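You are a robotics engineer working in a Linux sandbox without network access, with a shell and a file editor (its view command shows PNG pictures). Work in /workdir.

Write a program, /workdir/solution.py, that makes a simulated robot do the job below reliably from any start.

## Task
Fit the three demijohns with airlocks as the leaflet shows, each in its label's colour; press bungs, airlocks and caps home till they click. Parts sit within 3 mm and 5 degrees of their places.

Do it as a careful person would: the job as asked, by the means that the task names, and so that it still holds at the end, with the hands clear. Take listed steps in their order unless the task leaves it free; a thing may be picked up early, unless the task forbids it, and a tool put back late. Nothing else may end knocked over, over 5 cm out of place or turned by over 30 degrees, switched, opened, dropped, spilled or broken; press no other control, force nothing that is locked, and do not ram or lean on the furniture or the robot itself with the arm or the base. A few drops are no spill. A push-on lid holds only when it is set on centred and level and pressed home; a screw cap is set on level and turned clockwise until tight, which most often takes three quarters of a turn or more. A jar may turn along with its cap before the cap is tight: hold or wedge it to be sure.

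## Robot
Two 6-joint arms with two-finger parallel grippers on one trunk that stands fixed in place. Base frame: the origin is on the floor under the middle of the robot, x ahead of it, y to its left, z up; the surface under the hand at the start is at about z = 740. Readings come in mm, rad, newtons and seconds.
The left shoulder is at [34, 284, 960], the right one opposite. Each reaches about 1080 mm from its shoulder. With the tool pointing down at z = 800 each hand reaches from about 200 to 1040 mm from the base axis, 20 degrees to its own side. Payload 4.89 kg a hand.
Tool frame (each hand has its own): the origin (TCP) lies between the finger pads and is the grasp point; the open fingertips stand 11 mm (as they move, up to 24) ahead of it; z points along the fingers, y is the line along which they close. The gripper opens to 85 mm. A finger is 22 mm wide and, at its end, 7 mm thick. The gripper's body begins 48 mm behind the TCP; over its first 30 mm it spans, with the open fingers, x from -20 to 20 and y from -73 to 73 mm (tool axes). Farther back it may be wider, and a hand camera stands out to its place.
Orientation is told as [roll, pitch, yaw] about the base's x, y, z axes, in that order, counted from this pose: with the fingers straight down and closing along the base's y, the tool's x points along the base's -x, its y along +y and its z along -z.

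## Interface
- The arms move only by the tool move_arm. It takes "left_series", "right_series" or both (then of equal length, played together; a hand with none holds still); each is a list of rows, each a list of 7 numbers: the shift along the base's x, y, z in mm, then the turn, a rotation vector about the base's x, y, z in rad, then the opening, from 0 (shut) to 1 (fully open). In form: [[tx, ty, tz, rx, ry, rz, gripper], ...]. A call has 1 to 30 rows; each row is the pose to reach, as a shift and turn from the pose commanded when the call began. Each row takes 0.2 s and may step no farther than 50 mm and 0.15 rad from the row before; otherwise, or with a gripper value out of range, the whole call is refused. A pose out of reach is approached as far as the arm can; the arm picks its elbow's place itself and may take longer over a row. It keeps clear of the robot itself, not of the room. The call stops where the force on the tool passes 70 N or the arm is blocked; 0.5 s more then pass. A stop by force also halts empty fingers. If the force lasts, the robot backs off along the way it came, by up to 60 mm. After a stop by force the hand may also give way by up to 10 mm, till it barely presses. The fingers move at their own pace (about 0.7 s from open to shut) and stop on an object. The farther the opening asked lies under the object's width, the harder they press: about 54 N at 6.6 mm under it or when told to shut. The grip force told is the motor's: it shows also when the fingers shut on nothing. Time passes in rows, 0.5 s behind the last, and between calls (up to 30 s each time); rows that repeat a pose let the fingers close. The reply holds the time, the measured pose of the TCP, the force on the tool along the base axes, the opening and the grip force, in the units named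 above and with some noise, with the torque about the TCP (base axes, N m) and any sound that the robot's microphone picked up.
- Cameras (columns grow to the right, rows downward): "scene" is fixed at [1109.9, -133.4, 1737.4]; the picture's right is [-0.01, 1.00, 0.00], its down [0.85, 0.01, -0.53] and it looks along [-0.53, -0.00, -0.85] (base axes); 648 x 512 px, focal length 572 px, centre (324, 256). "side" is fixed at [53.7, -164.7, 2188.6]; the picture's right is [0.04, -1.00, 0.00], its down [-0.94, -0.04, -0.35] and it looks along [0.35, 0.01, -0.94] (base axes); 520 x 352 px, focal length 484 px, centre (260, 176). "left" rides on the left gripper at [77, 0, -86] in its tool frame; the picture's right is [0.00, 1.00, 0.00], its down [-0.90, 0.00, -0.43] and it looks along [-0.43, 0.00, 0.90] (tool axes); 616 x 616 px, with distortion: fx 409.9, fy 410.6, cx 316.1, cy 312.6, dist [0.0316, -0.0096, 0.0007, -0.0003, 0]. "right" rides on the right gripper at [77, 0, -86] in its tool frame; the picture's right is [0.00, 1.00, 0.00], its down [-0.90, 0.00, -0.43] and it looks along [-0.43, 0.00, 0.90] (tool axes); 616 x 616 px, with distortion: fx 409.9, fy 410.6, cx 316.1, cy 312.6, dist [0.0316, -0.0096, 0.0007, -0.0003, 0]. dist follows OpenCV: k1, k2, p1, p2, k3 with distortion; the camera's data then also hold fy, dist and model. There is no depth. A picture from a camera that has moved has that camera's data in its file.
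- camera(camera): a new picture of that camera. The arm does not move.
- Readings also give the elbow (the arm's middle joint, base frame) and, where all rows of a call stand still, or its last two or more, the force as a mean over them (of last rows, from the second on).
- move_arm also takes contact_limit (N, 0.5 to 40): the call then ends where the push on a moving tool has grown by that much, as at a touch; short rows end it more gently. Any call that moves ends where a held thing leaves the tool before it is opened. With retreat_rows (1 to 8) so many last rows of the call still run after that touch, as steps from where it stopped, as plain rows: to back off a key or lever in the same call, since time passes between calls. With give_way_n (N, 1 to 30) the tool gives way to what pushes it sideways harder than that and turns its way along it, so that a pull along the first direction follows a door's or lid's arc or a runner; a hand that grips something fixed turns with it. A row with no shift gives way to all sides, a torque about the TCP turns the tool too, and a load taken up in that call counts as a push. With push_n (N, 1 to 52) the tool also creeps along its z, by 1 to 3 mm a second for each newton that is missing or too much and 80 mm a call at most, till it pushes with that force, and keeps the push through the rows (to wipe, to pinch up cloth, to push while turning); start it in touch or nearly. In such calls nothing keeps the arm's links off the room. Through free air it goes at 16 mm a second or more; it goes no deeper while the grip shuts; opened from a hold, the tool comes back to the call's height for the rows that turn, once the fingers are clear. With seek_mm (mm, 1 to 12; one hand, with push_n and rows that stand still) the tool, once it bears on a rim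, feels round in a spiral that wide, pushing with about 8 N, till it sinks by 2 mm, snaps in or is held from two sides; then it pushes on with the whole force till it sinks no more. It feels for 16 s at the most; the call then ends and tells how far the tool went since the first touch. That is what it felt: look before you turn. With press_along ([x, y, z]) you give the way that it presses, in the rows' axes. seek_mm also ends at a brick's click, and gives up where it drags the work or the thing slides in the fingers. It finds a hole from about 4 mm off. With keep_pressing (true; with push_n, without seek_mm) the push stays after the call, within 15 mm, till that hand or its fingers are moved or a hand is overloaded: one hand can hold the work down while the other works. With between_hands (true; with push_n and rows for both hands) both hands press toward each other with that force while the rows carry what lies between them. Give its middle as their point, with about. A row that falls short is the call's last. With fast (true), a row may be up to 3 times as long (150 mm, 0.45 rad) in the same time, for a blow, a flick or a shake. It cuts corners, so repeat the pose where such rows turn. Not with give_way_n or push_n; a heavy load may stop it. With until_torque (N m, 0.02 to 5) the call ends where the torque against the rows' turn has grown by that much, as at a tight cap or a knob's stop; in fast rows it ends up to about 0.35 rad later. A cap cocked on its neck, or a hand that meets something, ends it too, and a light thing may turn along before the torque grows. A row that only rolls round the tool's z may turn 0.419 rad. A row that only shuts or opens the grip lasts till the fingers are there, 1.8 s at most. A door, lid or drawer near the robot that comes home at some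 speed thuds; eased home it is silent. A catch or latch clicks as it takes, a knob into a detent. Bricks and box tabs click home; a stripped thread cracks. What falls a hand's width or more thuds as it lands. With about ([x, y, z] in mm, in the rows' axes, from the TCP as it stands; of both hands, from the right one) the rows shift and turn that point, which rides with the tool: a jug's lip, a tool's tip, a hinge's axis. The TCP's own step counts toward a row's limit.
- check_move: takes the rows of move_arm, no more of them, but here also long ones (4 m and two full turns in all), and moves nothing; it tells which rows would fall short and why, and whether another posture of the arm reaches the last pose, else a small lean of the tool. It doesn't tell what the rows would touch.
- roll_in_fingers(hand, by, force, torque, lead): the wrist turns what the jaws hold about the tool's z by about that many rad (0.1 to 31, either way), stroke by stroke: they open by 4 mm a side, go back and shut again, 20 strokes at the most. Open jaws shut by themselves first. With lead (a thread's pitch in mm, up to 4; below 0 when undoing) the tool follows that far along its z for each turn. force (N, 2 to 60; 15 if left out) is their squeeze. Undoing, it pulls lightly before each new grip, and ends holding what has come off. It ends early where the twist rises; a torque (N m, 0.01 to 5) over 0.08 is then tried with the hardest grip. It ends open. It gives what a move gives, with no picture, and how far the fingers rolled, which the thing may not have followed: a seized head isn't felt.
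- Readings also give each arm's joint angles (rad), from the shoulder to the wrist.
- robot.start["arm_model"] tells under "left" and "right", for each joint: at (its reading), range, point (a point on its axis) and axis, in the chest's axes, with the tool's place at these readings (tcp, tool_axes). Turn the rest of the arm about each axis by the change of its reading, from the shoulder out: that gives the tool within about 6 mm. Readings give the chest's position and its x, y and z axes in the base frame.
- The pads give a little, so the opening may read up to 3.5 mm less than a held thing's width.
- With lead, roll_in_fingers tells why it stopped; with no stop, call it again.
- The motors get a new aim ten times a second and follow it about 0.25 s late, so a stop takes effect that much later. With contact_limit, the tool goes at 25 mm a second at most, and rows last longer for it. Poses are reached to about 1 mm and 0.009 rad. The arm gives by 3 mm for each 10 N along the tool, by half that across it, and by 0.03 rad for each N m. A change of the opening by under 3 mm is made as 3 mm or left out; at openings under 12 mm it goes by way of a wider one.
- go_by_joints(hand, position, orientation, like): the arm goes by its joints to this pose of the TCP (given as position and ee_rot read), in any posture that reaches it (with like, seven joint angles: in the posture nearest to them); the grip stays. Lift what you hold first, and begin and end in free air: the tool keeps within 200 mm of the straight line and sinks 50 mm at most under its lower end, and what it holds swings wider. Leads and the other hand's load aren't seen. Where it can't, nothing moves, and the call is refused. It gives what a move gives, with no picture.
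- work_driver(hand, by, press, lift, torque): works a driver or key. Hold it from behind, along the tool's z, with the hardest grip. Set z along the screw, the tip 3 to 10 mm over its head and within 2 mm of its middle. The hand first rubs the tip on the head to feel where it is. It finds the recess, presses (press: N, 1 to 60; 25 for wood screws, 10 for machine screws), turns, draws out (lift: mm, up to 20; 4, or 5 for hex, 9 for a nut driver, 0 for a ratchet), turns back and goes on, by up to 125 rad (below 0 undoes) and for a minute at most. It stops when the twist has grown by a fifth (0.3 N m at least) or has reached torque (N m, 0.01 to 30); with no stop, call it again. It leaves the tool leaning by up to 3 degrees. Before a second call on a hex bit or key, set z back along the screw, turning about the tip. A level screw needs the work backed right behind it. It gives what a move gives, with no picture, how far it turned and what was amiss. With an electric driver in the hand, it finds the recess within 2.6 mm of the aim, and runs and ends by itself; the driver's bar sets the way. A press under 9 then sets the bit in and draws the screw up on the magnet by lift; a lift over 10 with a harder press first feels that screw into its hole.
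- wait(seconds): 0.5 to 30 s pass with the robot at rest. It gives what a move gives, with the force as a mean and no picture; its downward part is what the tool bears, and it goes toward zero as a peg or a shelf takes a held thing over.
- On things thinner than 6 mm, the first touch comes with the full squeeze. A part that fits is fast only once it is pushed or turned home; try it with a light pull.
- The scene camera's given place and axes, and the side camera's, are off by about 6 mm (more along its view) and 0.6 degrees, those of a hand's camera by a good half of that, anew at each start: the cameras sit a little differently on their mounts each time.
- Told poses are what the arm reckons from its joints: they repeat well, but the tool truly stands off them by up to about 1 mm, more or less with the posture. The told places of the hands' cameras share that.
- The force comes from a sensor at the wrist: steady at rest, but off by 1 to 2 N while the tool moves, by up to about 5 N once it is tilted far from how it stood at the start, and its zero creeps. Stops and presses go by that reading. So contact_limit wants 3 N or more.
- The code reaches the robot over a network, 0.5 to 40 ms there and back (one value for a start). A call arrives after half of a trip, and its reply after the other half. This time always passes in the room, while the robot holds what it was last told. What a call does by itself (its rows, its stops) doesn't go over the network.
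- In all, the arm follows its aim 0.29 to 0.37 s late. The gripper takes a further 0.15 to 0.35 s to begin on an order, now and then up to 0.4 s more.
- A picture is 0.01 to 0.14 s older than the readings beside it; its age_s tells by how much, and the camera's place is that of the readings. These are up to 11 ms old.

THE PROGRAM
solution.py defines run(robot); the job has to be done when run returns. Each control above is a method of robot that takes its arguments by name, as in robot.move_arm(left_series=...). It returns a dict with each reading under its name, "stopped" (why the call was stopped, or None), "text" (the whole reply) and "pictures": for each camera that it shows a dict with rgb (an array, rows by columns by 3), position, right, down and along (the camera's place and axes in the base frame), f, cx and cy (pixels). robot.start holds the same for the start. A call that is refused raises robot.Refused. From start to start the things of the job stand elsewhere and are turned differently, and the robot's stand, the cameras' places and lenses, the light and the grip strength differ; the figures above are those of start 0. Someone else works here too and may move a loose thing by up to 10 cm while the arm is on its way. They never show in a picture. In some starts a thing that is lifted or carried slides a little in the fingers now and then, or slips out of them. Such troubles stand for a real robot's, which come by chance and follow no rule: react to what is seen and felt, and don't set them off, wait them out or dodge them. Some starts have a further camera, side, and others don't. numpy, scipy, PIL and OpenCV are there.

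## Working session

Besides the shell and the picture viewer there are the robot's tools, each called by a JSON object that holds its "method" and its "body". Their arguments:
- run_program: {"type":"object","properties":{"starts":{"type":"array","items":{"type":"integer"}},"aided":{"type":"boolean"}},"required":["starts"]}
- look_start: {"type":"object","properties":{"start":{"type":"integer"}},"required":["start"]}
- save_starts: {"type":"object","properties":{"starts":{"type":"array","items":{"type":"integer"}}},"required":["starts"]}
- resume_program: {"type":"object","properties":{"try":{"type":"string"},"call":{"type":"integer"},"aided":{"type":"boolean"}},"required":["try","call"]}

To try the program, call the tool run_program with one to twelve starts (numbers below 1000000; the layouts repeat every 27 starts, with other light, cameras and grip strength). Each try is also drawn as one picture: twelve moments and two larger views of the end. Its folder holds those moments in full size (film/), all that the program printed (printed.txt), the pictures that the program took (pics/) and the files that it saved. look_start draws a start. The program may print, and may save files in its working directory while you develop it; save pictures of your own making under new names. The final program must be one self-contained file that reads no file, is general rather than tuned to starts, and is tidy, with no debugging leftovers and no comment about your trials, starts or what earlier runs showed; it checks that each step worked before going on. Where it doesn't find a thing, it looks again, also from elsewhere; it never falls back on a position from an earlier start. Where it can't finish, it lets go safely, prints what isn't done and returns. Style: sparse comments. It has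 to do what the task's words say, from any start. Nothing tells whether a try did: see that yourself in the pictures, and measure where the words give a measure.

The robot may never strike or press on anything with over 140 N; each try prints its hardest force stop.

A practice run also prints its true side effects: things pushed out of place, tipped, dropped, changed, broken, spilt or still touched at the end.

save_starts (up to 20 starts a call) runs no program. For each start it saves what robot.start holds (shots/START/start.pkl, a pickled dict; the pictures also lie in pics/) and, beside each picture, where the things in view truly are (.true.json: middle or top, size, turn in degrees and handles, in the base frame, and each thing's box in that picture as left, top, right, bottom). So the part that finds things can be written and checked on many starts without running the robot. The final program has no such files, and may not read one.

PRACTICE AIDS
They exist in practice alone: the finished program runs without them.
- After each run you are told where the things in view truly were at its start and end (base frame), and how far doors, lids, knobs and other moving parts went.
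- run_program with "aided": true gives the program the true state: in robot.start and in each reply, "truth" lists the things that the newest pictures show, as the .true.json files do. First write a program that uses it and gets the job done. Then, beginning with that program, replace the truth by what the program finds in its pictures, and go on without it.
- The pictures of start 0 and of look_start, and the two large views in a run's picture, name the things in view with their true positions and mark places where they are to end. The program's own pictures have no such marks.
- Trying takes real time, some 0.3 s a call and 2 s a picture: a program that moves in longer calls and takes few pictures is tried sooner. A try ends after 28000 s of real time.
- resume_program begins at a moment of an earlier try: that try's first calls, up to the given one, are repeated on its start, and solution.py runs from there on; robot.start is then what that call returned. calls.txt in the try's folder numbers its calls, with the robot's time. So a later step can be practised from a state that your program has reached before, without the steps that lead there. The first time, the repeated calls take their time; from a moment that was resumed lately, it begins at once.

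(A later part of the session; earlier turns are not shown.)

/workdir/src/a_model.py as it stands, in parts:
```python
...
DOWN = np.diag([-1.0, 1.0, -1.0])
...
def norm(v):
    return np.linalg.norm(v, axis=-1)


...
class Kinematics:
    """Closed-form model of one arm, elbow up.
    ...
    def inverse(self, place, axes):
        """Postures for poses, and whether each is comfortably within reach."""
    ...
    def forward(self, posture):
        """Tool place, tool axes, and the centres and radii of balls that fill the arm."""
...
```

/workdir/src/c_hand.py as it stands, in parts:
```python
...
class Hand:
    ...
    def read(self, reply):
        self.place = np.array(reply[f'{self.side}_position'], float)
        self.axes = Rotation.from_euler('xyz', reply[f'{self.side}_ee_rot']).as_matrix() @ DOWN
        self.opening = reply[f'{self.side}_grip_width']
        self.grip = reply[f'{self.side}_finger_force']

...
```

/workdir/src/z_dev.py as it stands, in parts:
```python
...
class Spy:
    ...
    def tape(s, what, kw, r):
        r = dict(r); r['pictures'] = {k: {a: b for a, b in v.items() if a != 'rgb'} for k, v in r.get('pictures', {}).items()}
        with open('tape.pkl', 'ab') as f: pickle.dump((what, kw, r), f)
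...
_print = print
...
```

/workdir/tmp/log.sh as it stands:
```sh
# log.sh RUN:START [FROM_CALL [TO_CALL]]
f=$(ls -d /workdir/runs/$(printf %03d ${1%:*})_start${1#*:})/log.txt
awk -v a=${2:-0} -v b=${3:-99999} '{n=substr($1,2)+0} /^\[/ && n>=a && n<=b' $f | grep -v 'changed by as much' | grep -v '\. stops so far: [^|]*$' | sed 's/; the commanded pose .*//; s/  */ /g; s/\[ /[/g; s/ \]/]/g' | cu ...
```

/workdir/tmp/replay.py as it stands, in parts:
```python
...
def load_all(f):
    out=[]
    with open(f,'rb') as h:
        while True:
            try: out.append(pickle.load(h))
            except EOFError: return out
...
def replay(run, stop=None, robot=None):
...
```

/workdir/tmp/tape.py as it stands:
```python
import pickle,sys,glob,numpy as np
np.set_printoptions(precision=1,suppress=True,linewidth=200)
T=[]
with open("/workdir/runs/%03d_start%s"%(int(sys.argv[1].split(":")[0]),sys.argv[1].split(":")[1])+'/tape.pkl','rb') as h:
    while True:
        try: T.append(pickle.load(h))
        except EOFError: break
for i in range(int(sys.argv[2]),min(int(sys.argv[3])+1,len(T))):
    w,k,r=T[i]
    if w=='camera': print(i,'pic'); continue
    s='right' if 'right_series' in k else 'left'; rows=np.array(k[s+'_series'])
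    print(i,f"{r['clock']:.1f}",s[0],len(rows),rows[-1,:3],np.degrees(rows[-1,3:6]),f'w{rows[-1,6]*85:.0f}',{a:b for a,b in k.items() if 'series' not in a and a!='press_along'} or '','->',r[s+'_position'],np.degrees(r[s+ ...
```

{"method": "run_program", "body": {"starts": [2,5,7,12,6,9,10,11], "aided": true}}

```text
start 2: the program ran to its end; ended at 1229 s after 557 calls; force stops 0; side effects: al cap1 on the floor; picture: runs/020_start2/film.png
truly, at the start (base frame, mm): red neck collar middle [661.0, 281.0, 746.0], turned 144.0 degrees; bell float middle [472.0, 280.0, 755.0], turned -160.0 degrees; yellow neck collar middle [726.0, 128.0, 746.0], turned 101.0 degrees; bell float middle [481.0, -263.0, 755.0], turned -39.0 degrees; blue neck collar middle [536.0, -56.0, 746.0], turned 138.0 degrees; bell float middle [776.0, -54.0, 755.0], turned -180.0 degrees; red bung middle [778.0, 7.0, 754.0], turned 168.0 degrees; red airlock middle [864.0, -415.0, 759.0], turned 98.0 degrees; red dust cap middle [475.0, -402.0, 750.0], turned 153.0 degrees; yellow bung middle [527.0, 167.0, 754.0], turned -53.0 degrees; yellow airlock middle [554.0, -266.0, 759.0], turned -87.0 degrees; yellow dust cap middle [561.0, -479.0, 750.0], turned 129.0 degrees; blue bung middle [598.0, 138.0, 754.0], turned 50.0 degrees; blue airlock middle [644.0, -665.0, 759.0], turned 78.0 degrees; blue dust cap middle [545.0, -170.0, 750.0], turned 135.0 degrees; demijohn stand middle [670.0, -140.0, 827.0], turned -90.0 degrees
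truly, at the end (base frame, mm): red neck collar middle [671.0, -20.0, 898.0], turned 145.0 degrees; bell float middle [670.0, -21.0, 964.0], turned -161.0 degrees; yellow neck collar middle [670.0, -139.0, 898.0], turned 101.0 degrees; blue neck collar middle [670.0, -260.0, 898.0], turned 132.0 degrees; bell float middle [670.0, -141.0, 964.0], turned 179.0 degrees; red bung middle [670.0, -20.0, 914.0], turned 166.0 degrees; red airlock middle [670.0, -20.0, 942.0], turned -163.0 degrees; red dust cap middle [475.0, -402.0, 750.0], turned 153.0 degrees; yellow bung middle [670.0, -140.0, 914.0], turned -52.0 degrees; yellow airlock middle [670.0, -140.0, 942.0], turned -150.0 degrees; blue bung middle [670.0, -260.0, 914.0], turned 48.0 degrees; blue airlock middle [670.0, -260.0, 942.0], turned 168.0 degrees; blue dust cap middle [670.0, -260.0, 976.0], turned 135.0 degrees
Trying again: the blue collar is not in the fingers
Trying again: the red collar is not between the fingers
Trying again: the red airlock is not in the fingers
Trying again: the yellow cap is not in the fingers
Trying again: the yellow cap is not on the table
Trying again: the yellow cap is not home
Trying again: the yellow cap is not on the table
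Trying again: the yellow cap is not home
Trying again: the yellow cap is not on the table
Trying again: the yellow cap is not home
Trying again: the yellow cap is not on the table
Trying again: the yellow cap is not home
Not done: red cap, yellow cap
calls 557 pics 170 clock 1228 real 1249 in robot 1011

start 5: the program ran to its end; ended at 1136 s after 498 calls; force stops 0; side effects: none; picture: runs/020_start5/film.png
truly, at the start (base frame, mm): red neck collar middle [580.0, 91.0, 746.0], turned -92.0 degrees; bell float middle [906.0, -250.0, 755.0], turned 24.0 degrees; yellow neck collar middle [887.0, -50.0, 746.0], turned -154.0 degrees; bell float middle [607.0, -113.0, 755.0], turned 129.0 degrees; blue neck collar middle [786.0, 148.0, 746.0], turned 110.0 degrees; bell float middle [679.0, -423.0, 755.0], turned -37.0 degrees; red bung middle [639.0, -55.0, 754.0], turned 48.0 degrees; red airlock middle [936.0, -372.0, 759.0], turned -126.0 degrees; red dust cap middle [521.0, -245.0, 750.0], turned -26.0 degrees; yellow bung middle [784.0, 259.0, 754.0], turned -12.0 degrees; yellow airlock middle [693.0, -507.0, 759.0], turned -127.0 degrees; yellow dust cap middle [1027.0, -394.0, 750.0], turned 35.0 degrees; blue bung middle [661.0, 37.0, 754.0], turned -104.0 degrees; blue airlock middle [645.0, -227.0, 759.0], turned -112.0 degrees; blue dust cap middle [519.0, -328.0, 750.0], turned 146.0 degrees; demijohn stand middle [770.0, -190.0, 827.0], turned -90.0 degrees
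truly, at the end (base frame, mm): red neck collar middle [770.0, -71.0, 898.0], turned -92.0 degrees; bell float middle [770.0, -70.0, 964.0], turned 23.0 degrees; yellow neck collar middle [771.0, -191.0, 898.0], turned -151.0 degrees; bell float middle [770.0, -191.0, 964.0], turned 126.0 degrees; blue neck collar middle [770.0, -309.0, 898.0], turned -41.0 degrees; bell float middle [770.0, -311.0, 964.0], turned -36.0 degrees; red bung middle [770.0, -70.0, 914.0], turned 47.0 degrees; red airlock middle [770.0, -70.0, 942.0], turned -154.0 degrees; red dust cap middle [770.0, -70.0, 976.0], turned -29.0 degrees; yellow bung middle [770.0, -190.0, 914.0], turned -45.0 degrees; yellow airlock middle [770.0, -190.0, 942.0], turned -171.0 degrees; yellow dust cap middle [770.0, -190.0, 976.0], turned 30.0 degrees; blue bung middle [770.0, -310.0, 914.0], turned 5.0 degrees; blue airlock middle [770.0, -310.0, 942.0], turned -178.0 degrees; blue dust cap middle [770.0, -310.0, 976.0], turned 150.0 degrees
Trying again: the yellow collar is not in the fingers
Trying again: the red collar is not in the fingers
Trying again: the blue bung is not in the fingers
Trying again: the yellow airlock is not in the fingers
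All three demijohns are fitted.
calls 498 pics 124 clock 1136 real 1163 in robot 939

start 7: the program ran to its end; ended at 1349 s after 502 calls; force stops 1, the hardest at 70 N; side effects: none; picture: runs/020_start7/film.png
truly, at the start (base frame, mm): red neck collar middle [658.0, 228.0, 746.0], turned 70.0 degrees; bell float middle [512.0, -263.0, 755.0], turned 148.0 degrees; yellow neck collar middle [789.0, -152.0, 746.0], turned 84.0 degrees; bell float middle [781.0, -91.0, 755.0], turned -89.0 degrees; blue neck collar middle [778.0, 134.0, 746.0], turned -137.0 degrees; bell float middle [605.0, -520.0, 755.0], turned 94.0 degrees; red bung middle [571.0, 68.0, 754.0], turned -42.0 degrees; red airlock middle [402.0, -262.0, 759.0], turned -89.0 degrees; red dust cap middle [553.0, -365.0, 750.0], turned 78.0 degrees; yellow bung middle [833.0, 8.0, 754.0], turned -30.0 degrees; yellow airlock middle [619.0, -647.0, 759.0], turned 50.0 degrees; yellow dust cap middle [806.0, -345.0, 750.0], turned 61.0 degrees; blue bung middle [585.0, -18.0, 754.0], turned 97.0 degrees; blue airlock middle [650.0, -754.0, 759.0], turned -49.0 degrees; blue dust cap middle [419.0, -155.0, 750.0], turned -96.0 degrees; demijohn stand middle [670.0, -240.0, 827.0], turned -90.0 degrees
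truly, at the end (base frame, mm): red neck collar middle [670.0, -120.0, 898.0], turned 70.0 degrees; bell float middle [670.0, -241.0, 964.0], turned 148.0 degrees; yellow neck collar middle [669.0, -239.0, 898.0], turned 84.0 degrees; bell float middle [671.0, -121.0, 964.0], turned -86.0 degrees; blue neck collar middle [669.0, -360.0, 898.0], turned -38.0 degrees; bell float middle [671.0, -360.0, 964.0], turned 95.0 degrees; red bung middle [670.0, -120.0, 914.0], turned -40.0 degrees; red airlock middle [671.0, -120.0, 942.0], turned 83.0 degrees; red dust cap middle [553.0, -365.0, 750.0], turned 78.0 degrees; yellow bung middle [670.0, -240.0, 914.0], turned -30.0 degrees; yellow airlock middle [670.0, -240.0, 942.0], turned -159.0 degrees; yellow dust cap middle [595.0, -151.0, 759.0], turned -117.0 degrees; blue bung middle [670.0, -360.0, 914.0], turned 98.0 degrees; blue airlock middle [670.0, -360.0, 942.0], turned -165.0 degrees; blue dust cap middle [670.0, -360.0, 976.0], turned -95.0 degrees
Trying again: the blue collar is not in the fingers
Trying again: the blue collar is not in the fingers
Trying again: the blue airlock is not in the fingers
Trying again: the red airlock is not in the fingers
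Trying again: the yellow cap is not in the fingers
Trying again: the right hand fell short
Trying again: the yellow cap is not in the fingers
Trying again: the yellow cap is not in the fingers
Trying again: the yellow cap is not between the fingers
Trying again: something is in the way of the yellow cap
Trying again: the yellow cap is not between the fingers
Trying again: there is no free grasp of the yellow cap
Trying again: things keep changing
Not done: red cap, yellow cap
calls 502 pics 137 clock 1349 real 1495 in robot 1022

start 12: the program ran to its end; ended at 935 s after 384 calls; force stops 1, the hardest at 70 N; side effects: none; picture: runs/020_start12/film.png
truly, at the start (base frame, mm): red neck collar middle [572.0, -139.0, 746.0], turned -164.0 degrees; bell float middle [897.0, -221.0, 755.0], turned -63.0 degrees; yellow neck collar middle [738.0, 206.0, 746.0], turned -93.0 degrees; bell float middle [597.0, -231.0, 755.0], turned -27.0 degrees; blue neck collar middle [606.0, 204.0, 746.0], turned 51.0 degrees; bell float middle [892.0, -73.0, 755.0], turned -91.0 degrees; red bung middle [547.0, 8.0, 754.0], turned -65.0 degrees; red airlock middle [934.0, -437.0, 759.0], turned 110.0 degrees; red dust cap middle [617.0, -474.0, 750.0], turned -68.0 degrees; yellow bung middle [438.0, 33.0, 754.0], turned -115.0 degrees; yellow airlock middle [475.0, -412.0, 759.0], turned -168.0 degrees; yellow dust cap middle [740.0, -424.0, 750.0], turned 177.0 degrees; blue bung middle [936.0, 153.0, 754.0], turned -166.0 degrees; blue airlock middle [667.0, -634.0, 759.0], turned 162.0 degrees; blue dust cap middle [529.0, -307.0, 750.0], turned -169.0 degrees; demijohn stand middle [770.0, -140.0, 827.0], turned -90.0 degrees
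truly, at the end (base frame, mm): red neck collar middle [770.0, -19.0, 898.0], turned -164.0 degrees; bell float middle [896.0, -221.0, 755.0], turned -64.0 degrees; yellow neck collar middle [770.0, -140.0, 898.0], turned -93.0 degrees; bell float middle [597.0, -231.0, 755.0], turned -27.0 degrees; blue neck collar middle [770.0, -260.0, 898.0], turned -7.0 degrees; bell float middle [451.0, -101.0, 755.0], turned -91.0 degrees; red bung middle [770.0, -20.0, 914.0], turned -70.0 degrees; red airlock middle [770.0, -20.0, 942.0], turned 178.0 degrees; red dust cap middle [617.0, -474.0, 750.0], turned -68.0 degrees; yellow bung middle [770.0, -140.0, 914.0], turned -114.0 degrees; yellow airlock middle [770.0, -140.0, 942.0], turned 166.0 degrees; yellow dust cap middle [740.0, -424.0, 750.0], turned 177.0 degrees; blue bung middle [770.0, -260.0, 914.0], turned 164.0 degrees; blue airlock middle [770.0, -260.0, 942.0], turned -135.0 degrees; blue dust cap middle [529.0, -307.0, 750.0], turned -169.0 degrees
Trying again: the blue collar is not in the fingers
Trying again: the blue bung is not between the fingers
Trying again: the red bung is not in the fingers
Trying again: the red bung is not on the table
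Trying again: the white float is not in the fingers
Trying again: no free way for the right hand
Trying again: there is no free grasp of the white float
Trying again: there is no free grasp of the white float
Trying again: there is no free grasp of the white float
Trying again: there is no free grasp of the white float
Trying again: there is no free grasp of the white float
Trying again: there is no free grasp of the white float
Trying again: there is no free grasp of the white float
Trying again: there is no free grasp of the white float
Trying again: there is no free grasp of the white float
Not done: red float, yellow float, blue float, red cap, yellow cap, blue cap
calls 384 pics 118 clock 935 real 998 in robot 721

start 6: the program ran to its end; ended at 361 s after 159 calls; force stops 0; side effects: none; picture: runs/020_start6/film.png
truly, at the start (base frame, mm): red neck collar middle [711.0, 259.0, 746.0], turned 82.0 degrees; bell float middle [497.0, -52.0, 755.0], turned -180.0 degrees; yellow neck collar middle [810.0, 119.0, 746.0], turned 149.0 degrees; bell float middle [477.0, -238.0, 755.0], turned 176.0 degrees; blue neck collar middle [819.0, 254.0, 746.0], turned 145.0 degrees; bell float middle [554.0, -347.0, 755.0], turned -179.0 degrees; red bung middle [797.0, -37.0, 754.0], turned -161.0 degrees; red airlock middle [523.0, -145.0, 759.0], turned 61.0 degrees; red dust cap middle [442.0, -95.0, 750.0], turned 5.0 degrees; yellow bung middle [466.0, 88.0, 754.0], turned 140.0 degrees; yellow airlock middle [460.0, -485.0, 759.0], turned -65.0 degrees; yellow dust cap middle [622.0, -279.0, 750.0], turned 58.0 degrees; blue bung middle [530.0, 209.0, 754.0], turned -92.0 degrees; blue airlock middle [805.0, -319.0, 759.0], turned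 -57.0 degrees; blue dust cap middle [604.0, -436.0, 750.0], turned 76.0 degrees; demijohn stand middle [670.0, -40.0, 827.0], turned -90.0 degrees
truly, at the end (base frame, mm): red neck collar middle [670.0, 81.0, 898.0], turned 82.0 degrees; bell float middle [497.0, -52.0, 755.0], turned -180.0 degrees; yellow neck collar middle [670.0, -39.0, 898.0], turned 150.0 degrees; bell float middle [477.0, -238.0, 755.0], turned 176.0 degrees; blue neck collar middle [670.0, -160.0, 898.0], turned 145.0 degrees; bell float middle [554.0, -347.0, 755.0], turned -179.0 degrees; red bung middle [797.0, -37.0, 754.0], turned -161.0 degrees; red airlock middle [523.0, -145.0, 759.0], turned 61.0 degrees; red dust cap middle [442.0, -95.0, 750.0], turned 5.0 degrees; yellow bung middle [466.0, 88.0, 754.0], turned 140.0 degrees; yellow airlock middle [460.0, -485.0, 759.0], turned -65.0 degrees; yellow dust cap middle [622.0, -279.0, 750.0], turned 58.0 degrees; blue bung middle [327.0, 346.0, 757.0], turned -94.0 degrees; blue airlock middle [323.0, 97.0, 759.0], turned -117.0 degrees; blue dust cap middle [604.0, -436.0, 750.0], turned 76.0 degrees
Trying again: the blue bung is not in the fingers
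Trying again: the right hand fell short
Trying again: the right hand fell short
Trying again: the right hand fell short
Trying again: the right hand fell short
Trying again: the right hand fell short
Trying again: the right hand fell short
Trying again: the right hand fell short
Trying again: the right hand fell short
Not done: red bung, yellow bung, blue bung, red airlock, yellow airlock, blue airlock, red float, yellow float, blue float, red cap, yellow cap, blue cap
calls 159 pics 52 clock 361 real 421 in robot 250

start 9: the program ran to its end; ended at 1009 s after 400 calls; force stops 0; side effects: none; picture: runs/020_start9/film.png
truly, at the start (base frame, mm): red neck collar middle [484.0, 288.0, 746.0], turned 28.0 degrees; bell float middle [387.0, 22.0, 755.0], turned 62.0 degrees; yellow neck collar middle [713.0, 133.0, 746.0], turned -167.0 degrees; bell float middle [790.0, -94.0, 755.0], turned -155.0 degrees; blue neck collar middle [580.0, 294.0, 746.0], turned 34.0 degrees; bell float middle [477.0, -198.0, 755.0], turned 75.0 degrees; red bung middle [539.0, -182.0, 754.0], turned 160.0 degrees; red airlock middle [538.0, -407.0, 759.0], turned 137.0 degrees; red dust cap middle [779.0, -275.0, 750.0], turned 133.0 degrees; yellow bung middle [453.0, -33.0, 754.0], turned -38.0 degrees; yellow airlock middle [471.0, -536.0, 759.0], turned -145.0 degrees; yellow dust cap middle [398.0, -315.0, 750.0], turned 94.0 degrees; blue bung middle [550.0, -97.0, 754.0], turned -159.0 degrees; blue airlock middle [824.0, -442.0, 759.0], turned 17.0 degrees; blue dust cap middle [544.0, -297.0, 750.0], turned -11.0 degrees; demijohn stand middle [670.0, -140.0, 827.0], turned -90.0 degrees
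truly, at the end (base frame, mm): red neck collar middle [670.0, -20.0, 898.0], turned 28.0 degrees; bell float middle [387.0, 22.0, 755.0], turned 62.0 degrees; yellow neck collar middle [670.0, -140.0, 898.0], turned -167.0 degrees; bell float middle [790.0, -94.0, 755.0], turned -155.0 degrees; blue neck collar middle [670.0, -260.0, 898.0], turned -140.0 degrees; bell float middle [548.0, -152.0, 751.0], turned 49.0 degrees; red bung middle [670.0, -20.0, 914.0], turned 162.0 degrees; red airlock middle [670.0, -20.0, 942.0], turned -165.0 degrees; red dust cap middle [779.0, -275.0, 750.0], turned 133.0 degrees; yellow bung middle [670.0, -140.0, 914.0], turned -105.0 degrees; yellow airlock middle [670.0, -140.0, 942.0], turned -165.0 degrees; yellow dust cap middle [398.0, -315.0, 750.0], turned 94.0 degrees; blue bung middle [670.0, -260.0, 914.0], turned -163.0 degrees; blue airlock middle [670.0, -260.0, 942.0], turned 180.0 degrees; blue dust cap middle [544.0, -297.0, 750.0], turned -11.0 degrees
Trying again: the blue collar is not in the fingers
Trying again: the yellow bung is not in the fingers
Trying again: the white float is not in the fingers
Trying again: the white float is not between the fingers
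Trying again: the white float is not between the fingers
Trying again: the white float is not between the fingers
Trying again: the white float is not between the fingers
Trying again: the white float is not in the fingers
Trying again: the white float is not between the fingers
Trying again: things keep changing
Trying again: the white float is not between the fingers
Not done: red float, yellow float, blue float, red cap, yellow cap, blue cap
calls 400 pics 112 clock 1009 real 975 in robot 746

start 10: the program ran to its end; ended at 960 s after 453 calls; force stops 1, the hardest at 70 N; side effects: none; picture: runs/020_start10/film.png
truly, at the start (base frame, mm): red neck collar middle [668.0, 52.0, 746.0], turned 138.0 degrees; bell float middle [565.0, -95.0, 755.0], turned -58.0 degrees; yellow neck collar middle [762.0, 142.0, 746.0], turned -173.0 degrees; bell float middle [409.0, -192.0, 755.0], turned -73.0 degrees; blue neck collar middle [536.0, -184.0, 746.0], turned -13.0 degrees; bell float middle [822.0, -181.0, 755.0], turned 152.0 degrees; red bung middle [558.0, -43.0, 754.0], turned -177.0 degrees; red airlock middle [794.0, -437.0, 759.0], turned 72.0 degrees; red dust cap middle [322.0, -419.0, 750.0], turned -64.0 degrees; yellow bung middle [459.0, 174.0, 754.0], turned 21.0 degrees; yellow airlock middle [418.0, -628.0, 759.0], turned -85.0 degrees; yellow dust cap middle [474.0, -336.0, 750.0], turned -67.0 degrees; blue bung middle [430.0, -12.0, 754.0], turned -152.0 degrees; blue airlock middle [560.0, -695.0, 759.0], turned 13.0 degrees; blue dust cap middle [494.0, -455.0, 750.0], turned -24.0 degrees; demijohn stand middle [670.0, -240.0, 827.0], turned -90.0 degrees
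truly, at the end (base frame, mm): red neck collar middle [669.0, -120.0, 898.0], turned 140.0 degrees; bell float middle [671.0, -121.0, 964.0], turned -125.0 degrees; yellow neck collar middle [671.0, -240.0, 898.0], turned -177.0 degrees; bell float middle [671.0, -240.0, 964.0], turned -73.0 degrees; blue neck collar middle [671.0, -361.0, 898.0], turned -51.0 degrees; bell float middle [670.0, -360.0, 964.0], turned 154.0 degrees; red bung middle [670.0, -120.0, 914.0], turned -179.0 degrees; red airlock middle [670.0, -120.0, 942.0], turned 164.0 degrees; red dust cap middle [322.0, -419.0, 750.0], turned -64.0 degrees; yellow bung middle [670.0, -240.0, 914.0], turned 21.0 degrees; yellow airlock middle [670.0, -240.0, 942.0], turned 178.0 degrees; yellow dust cap middle [670.0, -240.0, 976.0], turned -71.0 degrees; blue bung middle [670.0, -360.0, 914.0], turned -151.0 degrees; blue airlock middle [670.0, -360.0, 942.0], turned -179.0 degrees; blue dust cap middle [670.0, -360.0, 976.0], turned -19.0 degrees
Trying again: the blue collar is not in the fingers
Trying again: the yellow collar is not in the fingers
Trying again: the red collar is not in the fingers
Trying again: the white float is not in the fingers
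Trying again: the left hand fell short
Trying again: the left hand fell short
Trying again: the left hand fell short
Trying again: the left hand fell short
Trying again: the left hand fell short
Trying again: the left hand fell short
Trying again: the left hand fell short
Trying again: the left hand fell short
Trying again: the left hand fell short
Not done: red cap
calls 453 pics 118 clock 960 real 1000 in robot 805

start 11: the program ran to its end; ended at 930 s after 424 calls; force stops 0; side effects: none; picture: runs/020_start11/film.png
truly, at the start (base frame, mm): red neck collar middle [548.0, -95.0, 746.0], turned -80.0 degrees; bell float middle [849.0, -65.0, 755.0], turned -47.0 degrees; yellow neck collar middle [740.0, 88.0, 746.0], turned -100.0 degrees; bell float middle [853.0, -171.0, 755.0], turned 140.0 degrees; blue neck collar middle [797.0, 12.0, 746.0], turned 176.0 degrees; bell float middle [666.0, -577.0, 755.0], turned -140.0 degrees; red bung middle [383.0, -29.0, 754.0], turned -174.0 degrees; red airlock middle [869.0, -269.0, 759.0], turned -157.0 degrees; red dust cap middle [574.0, -501.0, 750.0], turned -52.0 degrees; yellow bung middle [824.0, 125.0, 754.0], turned -10.0 degrees; yellow airlock middle [889.0, -380.0, 759.0], turned 123.0 degrees; yellow dust cap middle [551.0, -597.0, 750.0], turned 165.0 degrees; blue bung middle [515.0, -256.0, 754.0], turned -48.0 degrees; blue airlock middle [685.0, -480.0, 759.0], turned -174.0 degrees; blue dust cap middle [547.0, -377.0, 750.0], turned -81.0 degrees; demijohn stand middle [720.0, -240.0, 827.0], turned -90.0 degrees
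truly, at the end (base frame, mm): red neck collar middle [721.0, -119.0, 898.0], turned -79.0 degrees; bell float middle [849.0, -65.0, 755.0], turned -47.0 degrees; yellow neck collar middle [720.0, -239.0, 898.0], turned -105.0 degrees; bell float middle [853.0, -171.0, 755.0], turned 140.0 degrees; blue neck collar middle [721.0, -359.0, 898.0], turned 175.0 degrees; bell float middle [666.0, -577.0, 755.0], turned -140.0 degrees; red bung middle [720.0, -120.0, 914.0], turned -175.0 degrees; red airlock middle [869.0, -269.0, 759.0], turned -157.0 degrees; red dust cap middle [574.0, -501.0, 750.0], turned -52.0 degrees; yellow bung middle [720.0, -240.0, 914.0], turned -12.0 degrees; yellow airlock middle [622.0, -239.0, 774.0], turned 178.0 degrees; yellow dust cap middle [551.0, -597.0, 750.0], turned 165.0 degrees; blue bung middle [720.0, -360.0, 914.0], turned -46.0 degrees; blue airlock middle [720.0, -360.0, 942.0], turned 165.0 degrees; blue dust cap middle [547.0, -377.0, 750.0], turned -81.0 degrees
Trying again: the yellow collar is not in the fingers
Trying again: the yellow airlock is not in the fingers
Trying again: the yellow airlock is not on the table
Trying again: the yellow airlock is not home
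Trying again: the yellow airlock is not on the table
Trying again: the yellow airlock is not home
Trying again: the yellow airlock is not on the table
Trying again: the yellow airlock is not home
Trying again: the yellow airlock is not on the table
Trying again: the yellow airlock is not home
Not done: red airlock, yellow airlock, red float, yellow float, blue float, red cap, yellow cap, blue cap
calls 424 pics 130 clock 930 real 853 in robot 675
```

```bash
cd /workdir && bash tmp/log.sh 20:10 405 432 | head -20; python tmp/tape.py 20:10 410 424 | cut -c1-220; echo; bash tmp/log.sh 20:6 100 135 | head -20;
```

```text
[409 p101 885s] grasp left [322.9 -419. 765.8] hover [0. 0. 105.] z [0. 0. -10.] x [-8.7 -5. 0.] gap 43 held [0. 0. 15.3] fits err [0.9 -0. 0.5] tilt 0/0
[410 p101 889s] !!! Trying again: the left hand fell short
[414 p103 893s] grasp left [322.7 -418.8 765.8] hover [0. 0. 105.] z [0. 0. -10.] x [-5. -8.7 0.] gap 43 held [0. 0. 15.3] fits err [0.7 0.2 0.5] tilt 0/0
[415 p103 896s] !!! Trying again: the left hand fell short
[419 p105 900s] grasp left [322.6 -418.7 765.8] hover [0. 0. 105.] z [0. 0. -10.] x [-0. -10. 0.] gap 43 held [0. 0. 15.3] fits err [0.6 0.3 0.5] tilt 0/0
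[420 p105 904s] !!! Trying again: the left hand fell short
[424 p107 909s] grasp left [322.6 -419.1 765.8] hover [0. 0. 105.] z [0. 0. -10.] x [-10. 0. 0.] gap 43 held [0. 0. 15.3] fits err [0.6 -0.1 0.5] tilt 0/0
[425 p107 913s] !!! Trying again: the left hand fell short
[429 p109 916s] grasp left [322.7 -419.2 765.8] hover [0. 0. 105.] z [0. 0. -10.] x [-8.7 5. 0.] gap 43 held [0. 0. 15.3] fits err [0.7 -0.2 0.5] tilt 0/0
[430 p109 920s] !!! Trying again: the left hand fell short
410 889.1 l 5 [  -0.5   -0.  -104.7] [0. 0. 0.] w60 {'contact_limit': 7.0} -> [322.7, -419.2, 799.1] [ 0.1 -0.2 30. ] F [0.3, -0.4, 1.1] 60.0 0.1  
411 pic
412 891.3 l 6 [ 0.4  0.3 71.7] [-0.2  0.1 30. ] w60  -> [323.1, -419.4, 871.4] [-0.1  0.1 60.1] F [0.1, 0.1, 0.1] 60.0 0.0  
413 pic
414 892.8 l 2 [-0.4  0.6 -0.6] [ 0.2  0.  -0.1] w60  -> [322.3, -418.6, 870.4] [-0.1  0.1 60.1] F [0.3, 0.1, 0.3] 60.0 0.0  
415 896.4 l 5 [   0.4   -0.2 -104.6] [0. 0. 0.] w60 {'contact_limit': 7.0} -> [323.2, -418.7, 797.9] [-0.1  0.1 60.1] F [-0.2, 0.3, 0.6] 60.0 0.1  
416 pic
417 898.7 l 6 [-0.1  0.  72.9] [ 0.1  0.1 29.9] w60  -> [322.9, -418.3, 870.2] [ 0.2 -0.1 90. ] F [0.0, -0.2, 0.3] 60.0 0.1  
418 pic
419 900.1 l 2 [-0.3 -0.4  0.6] [-0.1 -0.2 -0. ] w60  -> [322.2, -419.0, 871.2] [-0.2  0.2 89.9] F [-0.2, 0.2, 0.1] 60.0 0.1  
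420 903.8 l 5 [   0.4    0.3 -105.4] [0. 0. 0.] w60 {'contact_limit': 7.0} -> [322.4, -418.7, 798.1] [-0.2  0.2 89.9] F [0.0, -0.3, 0.4] 60.0 0.1  
421 pic
422 907.6 l 14 [ 0.4 -0.1 72.7] [  0.3   0.  -89.9] w60  -> [323.4, -419.0, 871.0] [ 0.2 -0.4  0.1] F [0.3, 0.0, 0.1] 60.0 0.0  
423 pic
424 909.1 l 2 [-0.8 -0.1 -0.2] [-0.2  0.4 -0.1] w60  -> [322.7, -418.7, 871.3] [-0.2  0.   0.2] F [0.3, -0.1, 0.2] 60.0 0.1  

[101 p33 266s] aimed off [-0.2 -0.8 25.4]
[102 p33 270s] descended 1.0 0.1 22.0 F [0.3, -0.4, 1.7] w 54.0 32.0
[106 p34 274s] ===== collar red real 345 in robot 186
[108 p35 277s] stand left 0.90/25 [669.2 -38.4] 0.0 err [-0.8 1.6] 0.0
[109 p35 279s] grasp left [710.3 259.5 761.9] hover [0. 0. 195.] z [0. 0. -10.] x [-5. -8.7 0.] gap 35 held [0. 0. 15.9] fits err [-0.7 0.5 0.] tilt 0/0
[111 p36 288s] at grasp 0.84/235 1.0 [710.2 259.2 746.] err [-0.8 0.2 0.] tilt 0/0
[116 p37 295s] hold 0.79/228 moved [0. 0.3 0.] -0.0deg err [-1.1 0. -0.2] tilt 0/0 w 53.2 26.4
[116 p37 295s] stand left 0.74/271 [669.6 -39.9] 0.3 err [-0.4 0.1] 0.3
[117 p37 296s] seat left [669.7 80.5 913.3] hover [-0.1 -0.2 78.] z [0. 0. -10.] x [-5. -8.7 -0.] gap 24 held [0.7 0.3 15.3] 
[119 p38 299s] hold 0.80/230 moved [-0.1 -0. 0.1] -0.0deg err [-1.5 0.1 -0.6] tilt 0/0 w 53.2 26.6
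[119 p38 299s] mouth left 0.69/123 [669.6 -39.6] 0.3 err [-0.4 0.4] 0.3
[120 p38 300s] aimed off [0.2 -0.5 24.6]
[121 p38 303s] descended 1.0 -0.1 22.0 F [0.2, 0.4, 1.1] w 53.2 26.9
[125 p39 307s] ===== bung blue real 374 in robot 211
[127 p40 311s] stand left 0.96/51 [669.4 -39.9] -0.0 err [-0.6 0.1] -0.0
[128 p40 313s] grasp left [529. 208.4 777.9] hover [0. 0. 195.] z [0. 0. -10.] x [-5. -8.7 0.] gap 53 held [0. 0. 23.9] fits err [-1. -0.6 0.] tilt 0/0
[130 p41 322s] at grasp 0.81/151 1.0 [528.9 208.6 754.] err [-1.1 -0.4 0.] tilt 0/0
[132 p41 326s] DROP blue bung row 4 of 8 at [529. 208.4 972.9]
[133 p41 328s] . heard: thud
[133 p41 328s] !!! Trying again: the blue bung is not in the fingers
```

```bash
cd /workdir && python - <<'EOF'
exec(open('/workdir/tmp/replay.py').read())
T=load_all('runs/020_start10/tape.pkl')
_print(T[410][2]['text'][:1500])
T=load_all('runs/020_start6/tape.pkl')
for i in range(133,160):
    w,k,r=T[i]
    if w=='move' and 'contact_limit' in k: _print(i,r['text'][:900]); break
EOF
bash tmp/log.sh 20:6 133 150 | head -20
```

```text
clock: 889.1
left_position: [322.7, -419.2, 799.1]
left_ee_rot: [0.002, -0.004, 0.523]
left_ft_force: [0.3, -0.4, 1.1]
left_torque: [0.07, 0.05, 0.01]
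left_grip_width: 60.0
left_finger_force: 0.1
left_joint angles: [1.115, 1.152, 0.0, 0.653, 1.805, 1.574, 1.639]
left_elbow: [225.0, 68.0, 1133.1]
left hand out of reach, approached as far as the arm can: row 4 (row 4: the arm would meet the other arm; short by 15.0 mm and 0.0 rad)
right_position: [403.1, -585.2, 1160.3]
right_ee_rot: [0.0, 0.0, -0.454]
right_ft_force: [-0.2, -0.1, -0.5]
right_torque: [0.02, -0.04, 0.01]
right_grip_width: 55.7
right_finger_force: 0.0
right_joint angles: [-0.808, -0.319, 0.0, 1.792, 1.473, 1.571, -0.356]
right_elbow: [-27.0, -318.1, 1362.9]
left joints allow a turn about the tool's z of: [4.538, -1.396]
chest position: [-0.3, -0.0, 960.0]
chest axes: [[1.0, 0.0, 0.0], [0.0, 1.0, 0.0], [0.0, 0.0, 1.0]]
stops so far: 1, the hardest at 70 N
142 clock: 348.5
left_position: [402.0, 585.9, 1159.7]
left_ee_rot: [0.005, 0.003, 0.455]
left_ft_force: [-0.6, -0.1, 0.3]
left_torque: [0.01, -0.08, 0.0]
left_grip_width: 85.2
left_finger_force: 0.1
left_joint angles: [-0.808, -0.319, 0.0, 1.792, 1.471, 1.578, -0.351]
left_elbow: [-27.1, 319.0, 1364.2]
right_position: [319.0, 349.6, 807.1]
right_ee_rot: [0.005, -0.075, -0.529]
right_ft_force: [0.5, -0.6, 0.3]
right_torque: [0.08, 0.08, 0.01]
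right_grip_width: 50.4
right_finger_force: 0.1
right_joint angles: [1.103, 0.948, 0.0, 1.042, 1.991, 1.648, 1.632]
right_elbow: [209.1, -108.9, 1208.0]
right hand out of reach, approached as far as the arm can: row 4 (row 4: the arm would meet the other arm; short by 19.0 mm and 0.0 rad)
right joints allow a turn about the tool's z of: [1.396, -0.175]
chest position: [-0.1, 0.1, 959.9]
chest axes: [[1.0, 0.0, 0.0], [0.0, 1.0, 0.0], [0.0, 0.0, 1.0]]
[133 p41 328s] . heard: thud
[133 p41 328s] !!! Trying again: the blue bung is not in the fingers
[134 p42 328s] stand left 0.96/52 [669.5 -39.9] -0.0 err [-0.5 0.1] -0.0
[136 p43 331s] stand left 0.97/48 [669.4 -39.3] -0.1
[141 p44 345s] grasp right [319.5 349.2 771.1] hover [-4.6 2.7 104.8] z [0.7 -0.4 -10.] x [-8.6 5. -0.8] gap 45 held [-6. 0. 12.9] err [-1.5 -0.3 1.7] tilt 64/64
[142 p44 348s] !!! Trying again: the right hand fell short
[145 p45 351s] !!! Trying again: the right hand fell short
[147 p46 352s] !!! Trying again: the right hand fell short
[149 p47 354s] !!! Trying again: the right hand fell short
```

View /workdir/runs/020_start6/film.png

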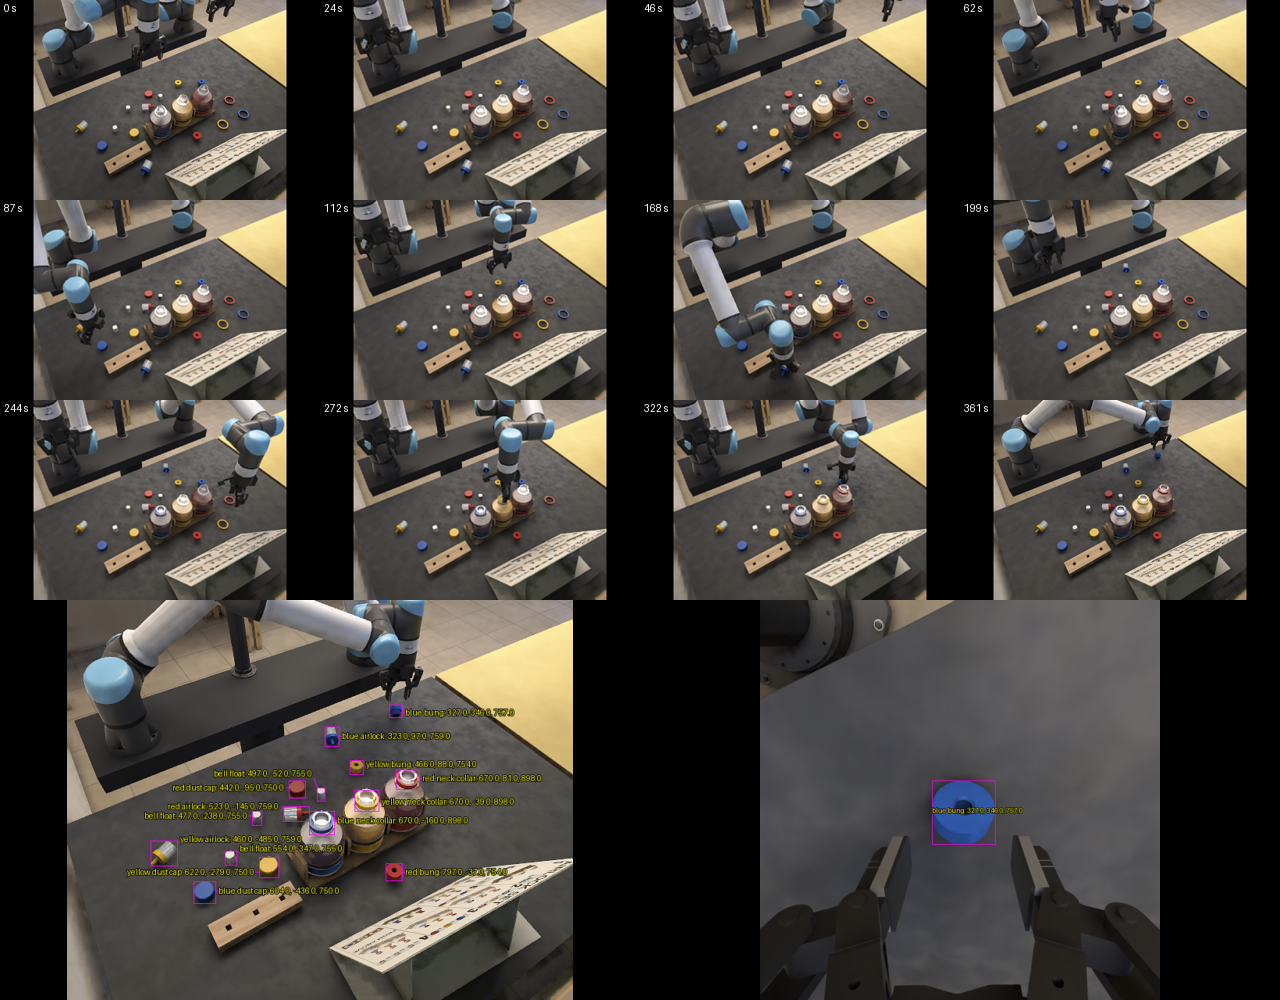

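```bash
cd /workdir && python - <<'EOF'
exec(open('/workdir/tmp/replay.py').read())
class R: pass
np.set_printoptions(precision=2)
for run,i,side in (('020_start10',410,'left'),('020_start6',142,'right')):
    T=load_all(f'runs/{run}/tape.pkl'); st=T[0][2]; r=T[i][2]
    A={s:Kinematics(st['arm_model'][s],np.array(st['chest position'])) for s in ('left','right')}
    B={}
    for s in A:
        p=np.array(r[s+'_position']); ax=Rotation.from_euler('xyz',r[s+'_ee_rot']).as_matrix()@DOWN
        q,ok=A[s].inverse(p,ax); B[s]=A[s].forward(q)[2:]; _print(s,q,ok)
    o='left' if side=='right' else 'right'
    D=norm(B[side][0][:,None]-B[o][0])-B[side][1][:,None]-B[o][1]
    k=np.unravel_index(D.argmin(),D.shape); _print(D.min(),k,B[side][0][k[0]],B[o][0][k[1]], 'to base',(norm(B[side][0]-A[o].base)-B[side][1]).min())
    p=np.array(r[side+'_position'])*[1,1,0]+Z*768
    for dz in (0,100,200):
      q,ok=A[o].inverse(p+Z*dz,DOWN); _print('near hand',q,ok,A[o].limit,A[o].offset,A[o].upper_offset)
_print(st['arm_model']['left'])
EOF
```

```text
left [-1.12  1.15  0.65 -0.    0.   -1.64] True
right [-0.81 -0.32  1.79  0.    0.   -0.35] True
26.79932579904542 (np.int64(33), np.int64(1)) [ 272.89 -319.59 1041.37] [ 149.5  -314.01 1004.83] to base 205.0870331092078
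near hand [-0.53  0.03  2.82  0.    0.   -0.53] False [2.97 1.95 0.   2.86 4.76 2.97 3.05] 133.96847000000002 138.00524000000001
near hand [-0.53 -0.47  2.66  0.    0.   -0.53] False [2.97 1.95 0.   2.86 4.76 2.97 3.05] 133.96847000000002 138.00524000000001
near hand [-0.53 -0.65  2.45  0.    0.   -0.53] True [2.97 1.95 0.   2.86 4.76 2.97 3.05] 133.96847000000002 138.00524000000001
left [ 0.81 -0.32  1.79 -0.    0.01  0.35] True
right [ 1.1   0.95  1.04  0.   -0.08  1.63] True
19.926782492679493 (np.int64(33), np.int64(2)) [ 252.21  257.72 1048.35] [ 139.12  303.28 1049.57] to base 215.56595223049243
near hand [0.26 0.04 2.8  0.   0.   0.26] False [2.97 1.95 0.   2.86 4.76 2.97 3.05] -134.04174 -137.99478999999997
near hand [ 0.26 -0.44  2.65  0.    0.    0.26] False [2.97 1.95 0.   2.86 4.76 2.97 3.05] -134.04174 -137.99478999999997
near hand [ 0.26 -0.62  2.44  0.    0.    0.26] True [2.97 1.95 0.   2.86 4.76 2.97 3.05] -134.04174 -137.99478999999997
{'at': [0.03875, -0.12898, 0.0, 1.72805, 1.59872, 1.57097, 0.03892], 'range': [[-2.96706, 2.96706], [-1.65806, 1.95477], [0.0, 0.0], [0.03491, 2.86234], [-1.15192, 4.76475], [-2.96706, 2.96706], [-3.05433, 3.05433]], 'point': [[60.0, 420.0, 0.0], [54.7, 282.1, 0.0], [54.7, 282.1, 0.0], [5.1, 415.1, 421.5], [396.7, 399.9, 410.4], [391.8, 273.0, 410.4], [491.6, 269.2, 310.3]], 'axis': [[0.0, 0.0, -1.0], [0.0387, 0.9992, 0.0], [0.0, 0.0, 0.0], [0.0387, 0.9992, 0.0], [-0.0387, -0.9992, 0.0], [0.9993, -0.0387, -0.0004], [0.0004, -0.0002, 1.0]], 'slides': [False, False, False, False, False, False, False], 'tcp': [491.6, 269.2, 168.3], 'tool_axes': [[-1.0, -0.0001, 0.0004], [-0.0001, 1.0, 0.0002], [-0.0004, 0.0002, -1.0]]}
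```

```bash
cd /workdir && python tmp/tape.py 20:6 141 150 | cut -c1-200; python - <<'EOF'
exec(open('/workdir/tmp/replay.py').read())
T=load_all('runs/020_start6/tape.pkl')
for i in (143,145,147):
    _print([l for l in T[i][2]['text'].split('\n') if 'reach' in l])
EOF
bash tmp/log.sh 20:12 325 384 | head -40
```

```text
141 344.9 r 2 [-0.   0.5 -0.5] [ 0.1 -0.1 -0.5] w52  -> [314.9, 351.3, 876.1] [ -0.1  -4.3 -30.3] F [0.7, -1.0, 0.0] 50.4 0.0  
142 348.5 r 5 [   4.6   -2.1 -105. ] [0. 0. 0.] w52 {'contact_limit': 7.0} -> [319.0, 349.6, 807.1] [  0.3  -4.3 -30.3] F [0.5, -0.6, 0.3] 50.4 0.1  
143 349.6 r 1 [ 0.  0. 10.] [0. 0. 0.] w52 {'contact_limit': 25} -> [319.1, 349.4, 817.6] [  0.3  -4.3 -30.3] F [0.1, -0.7, -0.1] 50.4 0.1  
144 pic
145 351.2 r 17 [-14.1   9.   33.8] [-20.6   5.1 120.6] w52  -> [318.3, 350.0, 819.7] [ -0.6  -4.8 -21.6] F [0.3, -0.8, -0.3] 50.4 0.2  
146 pic
147 352.5 r 6 [-36.3  20.9  41.2] [-12.4 -26.8  -8.3] w52  -> [318.3, 350.0, 819.7] [ -0.6  -4.8 -21.6] F [0.0, -0.7, -0.4] 50.4 0.0  
148 pic
149 353.9 r 6 [-29.  -26.6  55. ] [ 25.2 -11.9 -21.4] w52  -> [318.3, 350.0, 819.7] [ -0.6  -4.8 -21.6] F [0.2, -0.8, -0.2] 50.4 0.0  
150 pic
[]
['right hand out of reach, approached as far as the arm can: row 2 (row 2: the arm would meet the other arm; short by 2.0 mm and 0.087 rad)']
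['right hand out of reach, approached as far as the arm can: row 1 (row 1: the arm would meet the other arm; short by 7.0 mm and 0.105 rad)']
[326 p90 751s] hold 0.77/159 moved [0.4 0. -0.8] 0.0deg err [0.2 0.7 -0.1] tilt 0/1 w 36.9 49.3
[326 p90 751s] mouth right 0.81/176 [774.1 -138.] 0.5 err [4.1 2.] 0.5
[329 p91 753s] hold 0.79/160 moved [-0. 0. -0.] -0.0deg err [0.6 0.7 -0.] tilt 0/1 w 36.9 49.1
[329 p91 753s] mouth right 0.80/176 [773.9 -138.] 0.5 err [3.9 2.] 0.5
[331 p91 756s] aimed off [-0.5 -0.3 23.4]
[332 p91 757s] descended 1.0 19.6 20.0 F [0.2, 0.8, -1.3] w 36.9 48.7
[333 p91 763s] . the right tool went since the first touch: [-1.9, 0.0, -24.0] | heard: snap | stopped in row 5 (right hand): it sank and bears again, or is held from two sides
[333 p91 763s] pushed -5.0 click F [-0.6, 1.6, 2.1] w 36.9 48.3
[336 p91 768s] ===== float blue real 800 in robot 621
[339 p92 783s] stand right 0.74/570 [769.3 -139.1] -0.1
[341 p93 788s] !!! Trying again: there is no free grasp of the white float
[344 p95 801s] stand right 0.74/569 [769.6 -138.9] -0.1
[346 p96 805s] !!! Trying again: there is no free grasp of the white float
[349 p98 819s] stand right 0.74/571 [769.6 -139.1] -0.1
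[351 p99 823s] !!! Trying again: there is no free grasp of the white float
[354 p101 836s] stand right 0.74/569 [769.5 -139.1] -0.1
[356 p102 841s] !!! Trying again: there is no free grasp of the white float
[359 p104 854s] stand right 0.75/569 [769.6 -139.] -0.1
[361 p105 858s] !!! Trying again: there is no free grasp of the white float
[364 p107 871s] stand right 0.75/568 [769.4 -138.8] -0.1
[366 p108 875s] !!! Trying again: there is no free grasp of the white float
[369 p110 888s] stand right 0.74/568 [769.7 -139.2] -0.1
[371 p111 892s] !!! Trying again: there is no free grasp of the white float
[374 p113 906s] stand right 0.75/567 [769.4 -139.] -0.1
[376 p114 910s] !!! Trying again: there is no free grasp of the white float
[379 p116 923s] stand right 0.74/571 [769.7 -138.8] -0.1
[381 p117 927s] !!! Trying again: there is no free grasp of the white float
[384 p118 935s] !!! Not done: red float, yellow float, blue float, red cap, yellow cap, blue cap
[384 p118 935s] !!! calls 384 pics 118 clock 935 real 998 in robot 721
```

```bash
cd /workdir && bash tmp/log.sh 20:12 120 262 | grep -v " stand \| hold \|mouth\|aimed" | cut -c1-175 | head -60
```

```text
[122 p37 300s] descended 1.0 -0.3 22.0 F [0.6, 0.5, 0.8] w 52.4 23.6
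[126 p38 304s] ===== bung blue real 365 in robot 219
[130 p39 317s] grasp left [933. 153.9 780.6] hover [-86.9 23.3 190.9] z [4.8 -1.3 -8.7] x [-8.4 2.2 -5.] gap 46 held [10. 0. 24.9] fits err [0.6 -0.1 0.] tilt 0/0
[132 p40 327s] at grasp 0.14/159 0.06 [933.6 149. 754.] err [58.6 -13. 0.] tilt 0/0
[132 p40 327s] !!! Trying again: the blue bung is not between the fingers
[139 p43 343s] grasp left [871.6 161.7 780.6] hover [-95. 0. 199.5] z [5. 0. -8.7] x [-8.7 0. -5.] gap 46 held [10. 0. 24.9] fits err [0.5 -0.3 0.] tilt 0/0
[141 p44 352s] at grasp 0.78/158 1.0 [875.1 161.8 754.] err [0.1 -0.2 0.] tilt 0/0
[147 p45 363s] seat left [764.6 -257.4 940.7] hover [-22.5 13. 68.7] z [4.5 -2.6 -8.5] x [-7.4 4.3 -5.2] gap 36 held [9.8 0.9 25.3] 
[150 p46 368s] descended 1.0 10.3 14.0 F [2.0, -0.8, 1.9] w 36.9 43.7
[152 p46 371s] pushed 5.9 F [1.9, 1.3, 3.6] w 36.9 43.2
[162 p47 397s] touched 1.0 5.3 F [0.4, 0.2, 1.0] w 24.3 0.0
[163 p47 399s] . heard: snap
[164 p47 400s] . stopped in row 4 (right hand): the held thing left the tool
[165 p47 402s] pressed -0.5 click F [0.7, 0.5, 2.8] w 23.2 0.0
[167 p47 405s] ===== bung yellow real 447 in robot 296
[170 p48 411s] grasp right [438.4 33.2 777.9] hover [0. 0. 105.] z [0. 0. -10.] x [-8.7 5. 0.] gap 53 held [0. 0. 23.9] fits err [0.4 0.2 0.] tilt 0/0
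[172 p49 416s] at grasp 0.89/151 1.0 [437.7 34.1 754.] err [-0.3 1.1 0.] tilt 0/0
[178 p50 426s] seat right [770.3 -139.2 938.9] hover [0. 0. 76.] z [0. 0. -10.] x [-8.7 5. -0.] gap 41 held [0.8 -0. 24.9] 
[182 p51 433s] descended 1.0 8.8 14.0 F [0.7, 0.3, 0.2] w 37.6 63.3
[184 p51 436s] pushed 4.1 F [-1.9, -0.5, 5.5] w 37.6 63.7
[192 p52 449s] touched 1.0 5.3 F [0.2, -0.1, 1.9] w 24.3 0.0
[193 p52 452s] . heard: snap
[194 p52 453s] . stopped in row 5 (right hand): the held thing left the tool
[195 p52 455s] pressed -0.4 click F [-1.5, 0.2, 3.3] w 23.9 0.4
[197 p52 458s] ===== bung red real 504 in robot 350
[200 p53 463s] grasp right [547. 8.9 777.9] hover [0. 0. 105.] z [0. 0. -10.] x [-8.7 5. 0.] gap 53 held [0. 0. 23.9] fits err [-0. 0.9 0.] tilt 0/0
[202 p54 468s] at grasp 0.87/151 1.0 [547.2 9.2 754.] err [0.2 1.2 0.] tilt 0/0
[205 p54 472s] DROP red bung row 10 of 12 at [769.6 -19.4 1013.8]
[206 p54 477s] !!! Trying again: the red bung is not in the fingers
[244 p70 557s] !!! Trying again: the red bung is not on the table
[250 p72 569s] touched 1.0 8.3 F [0.2, -0.2, 1.4] w 24.3 0.3
[252 p72 572s] . heard: snap | stopped in row 1 (right hand): the force on the tool passed its limit at 70 N (the readings are from after the stop)
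[252 p72 572s] pressed -1.4 click F [0.5, 0.9, 4.1] w 23.9 0.1
[254 p72 575s] back white float
[257 p73 582s] grasp right [896.5 -220.4 765.8] hover [0. 0. 215.] z [0. 0. -10.] x [-5. -8.7 0.] gap 18 held [0. 0. 10.3] err [-0.5 0.6 0.5] tilt 0/0
[259 p74 591s] at grasp 0.78/156 0.74 [896.9 -220.6 755.5] err [-0.1 0.4 0.5] tilt 0/0
[260 p74 592s] DROP white float row 0 of 3 at [896.5 -220.1 800.8]
[261 p74 595s] !!! Trying again: the white float is not in the fingers
```

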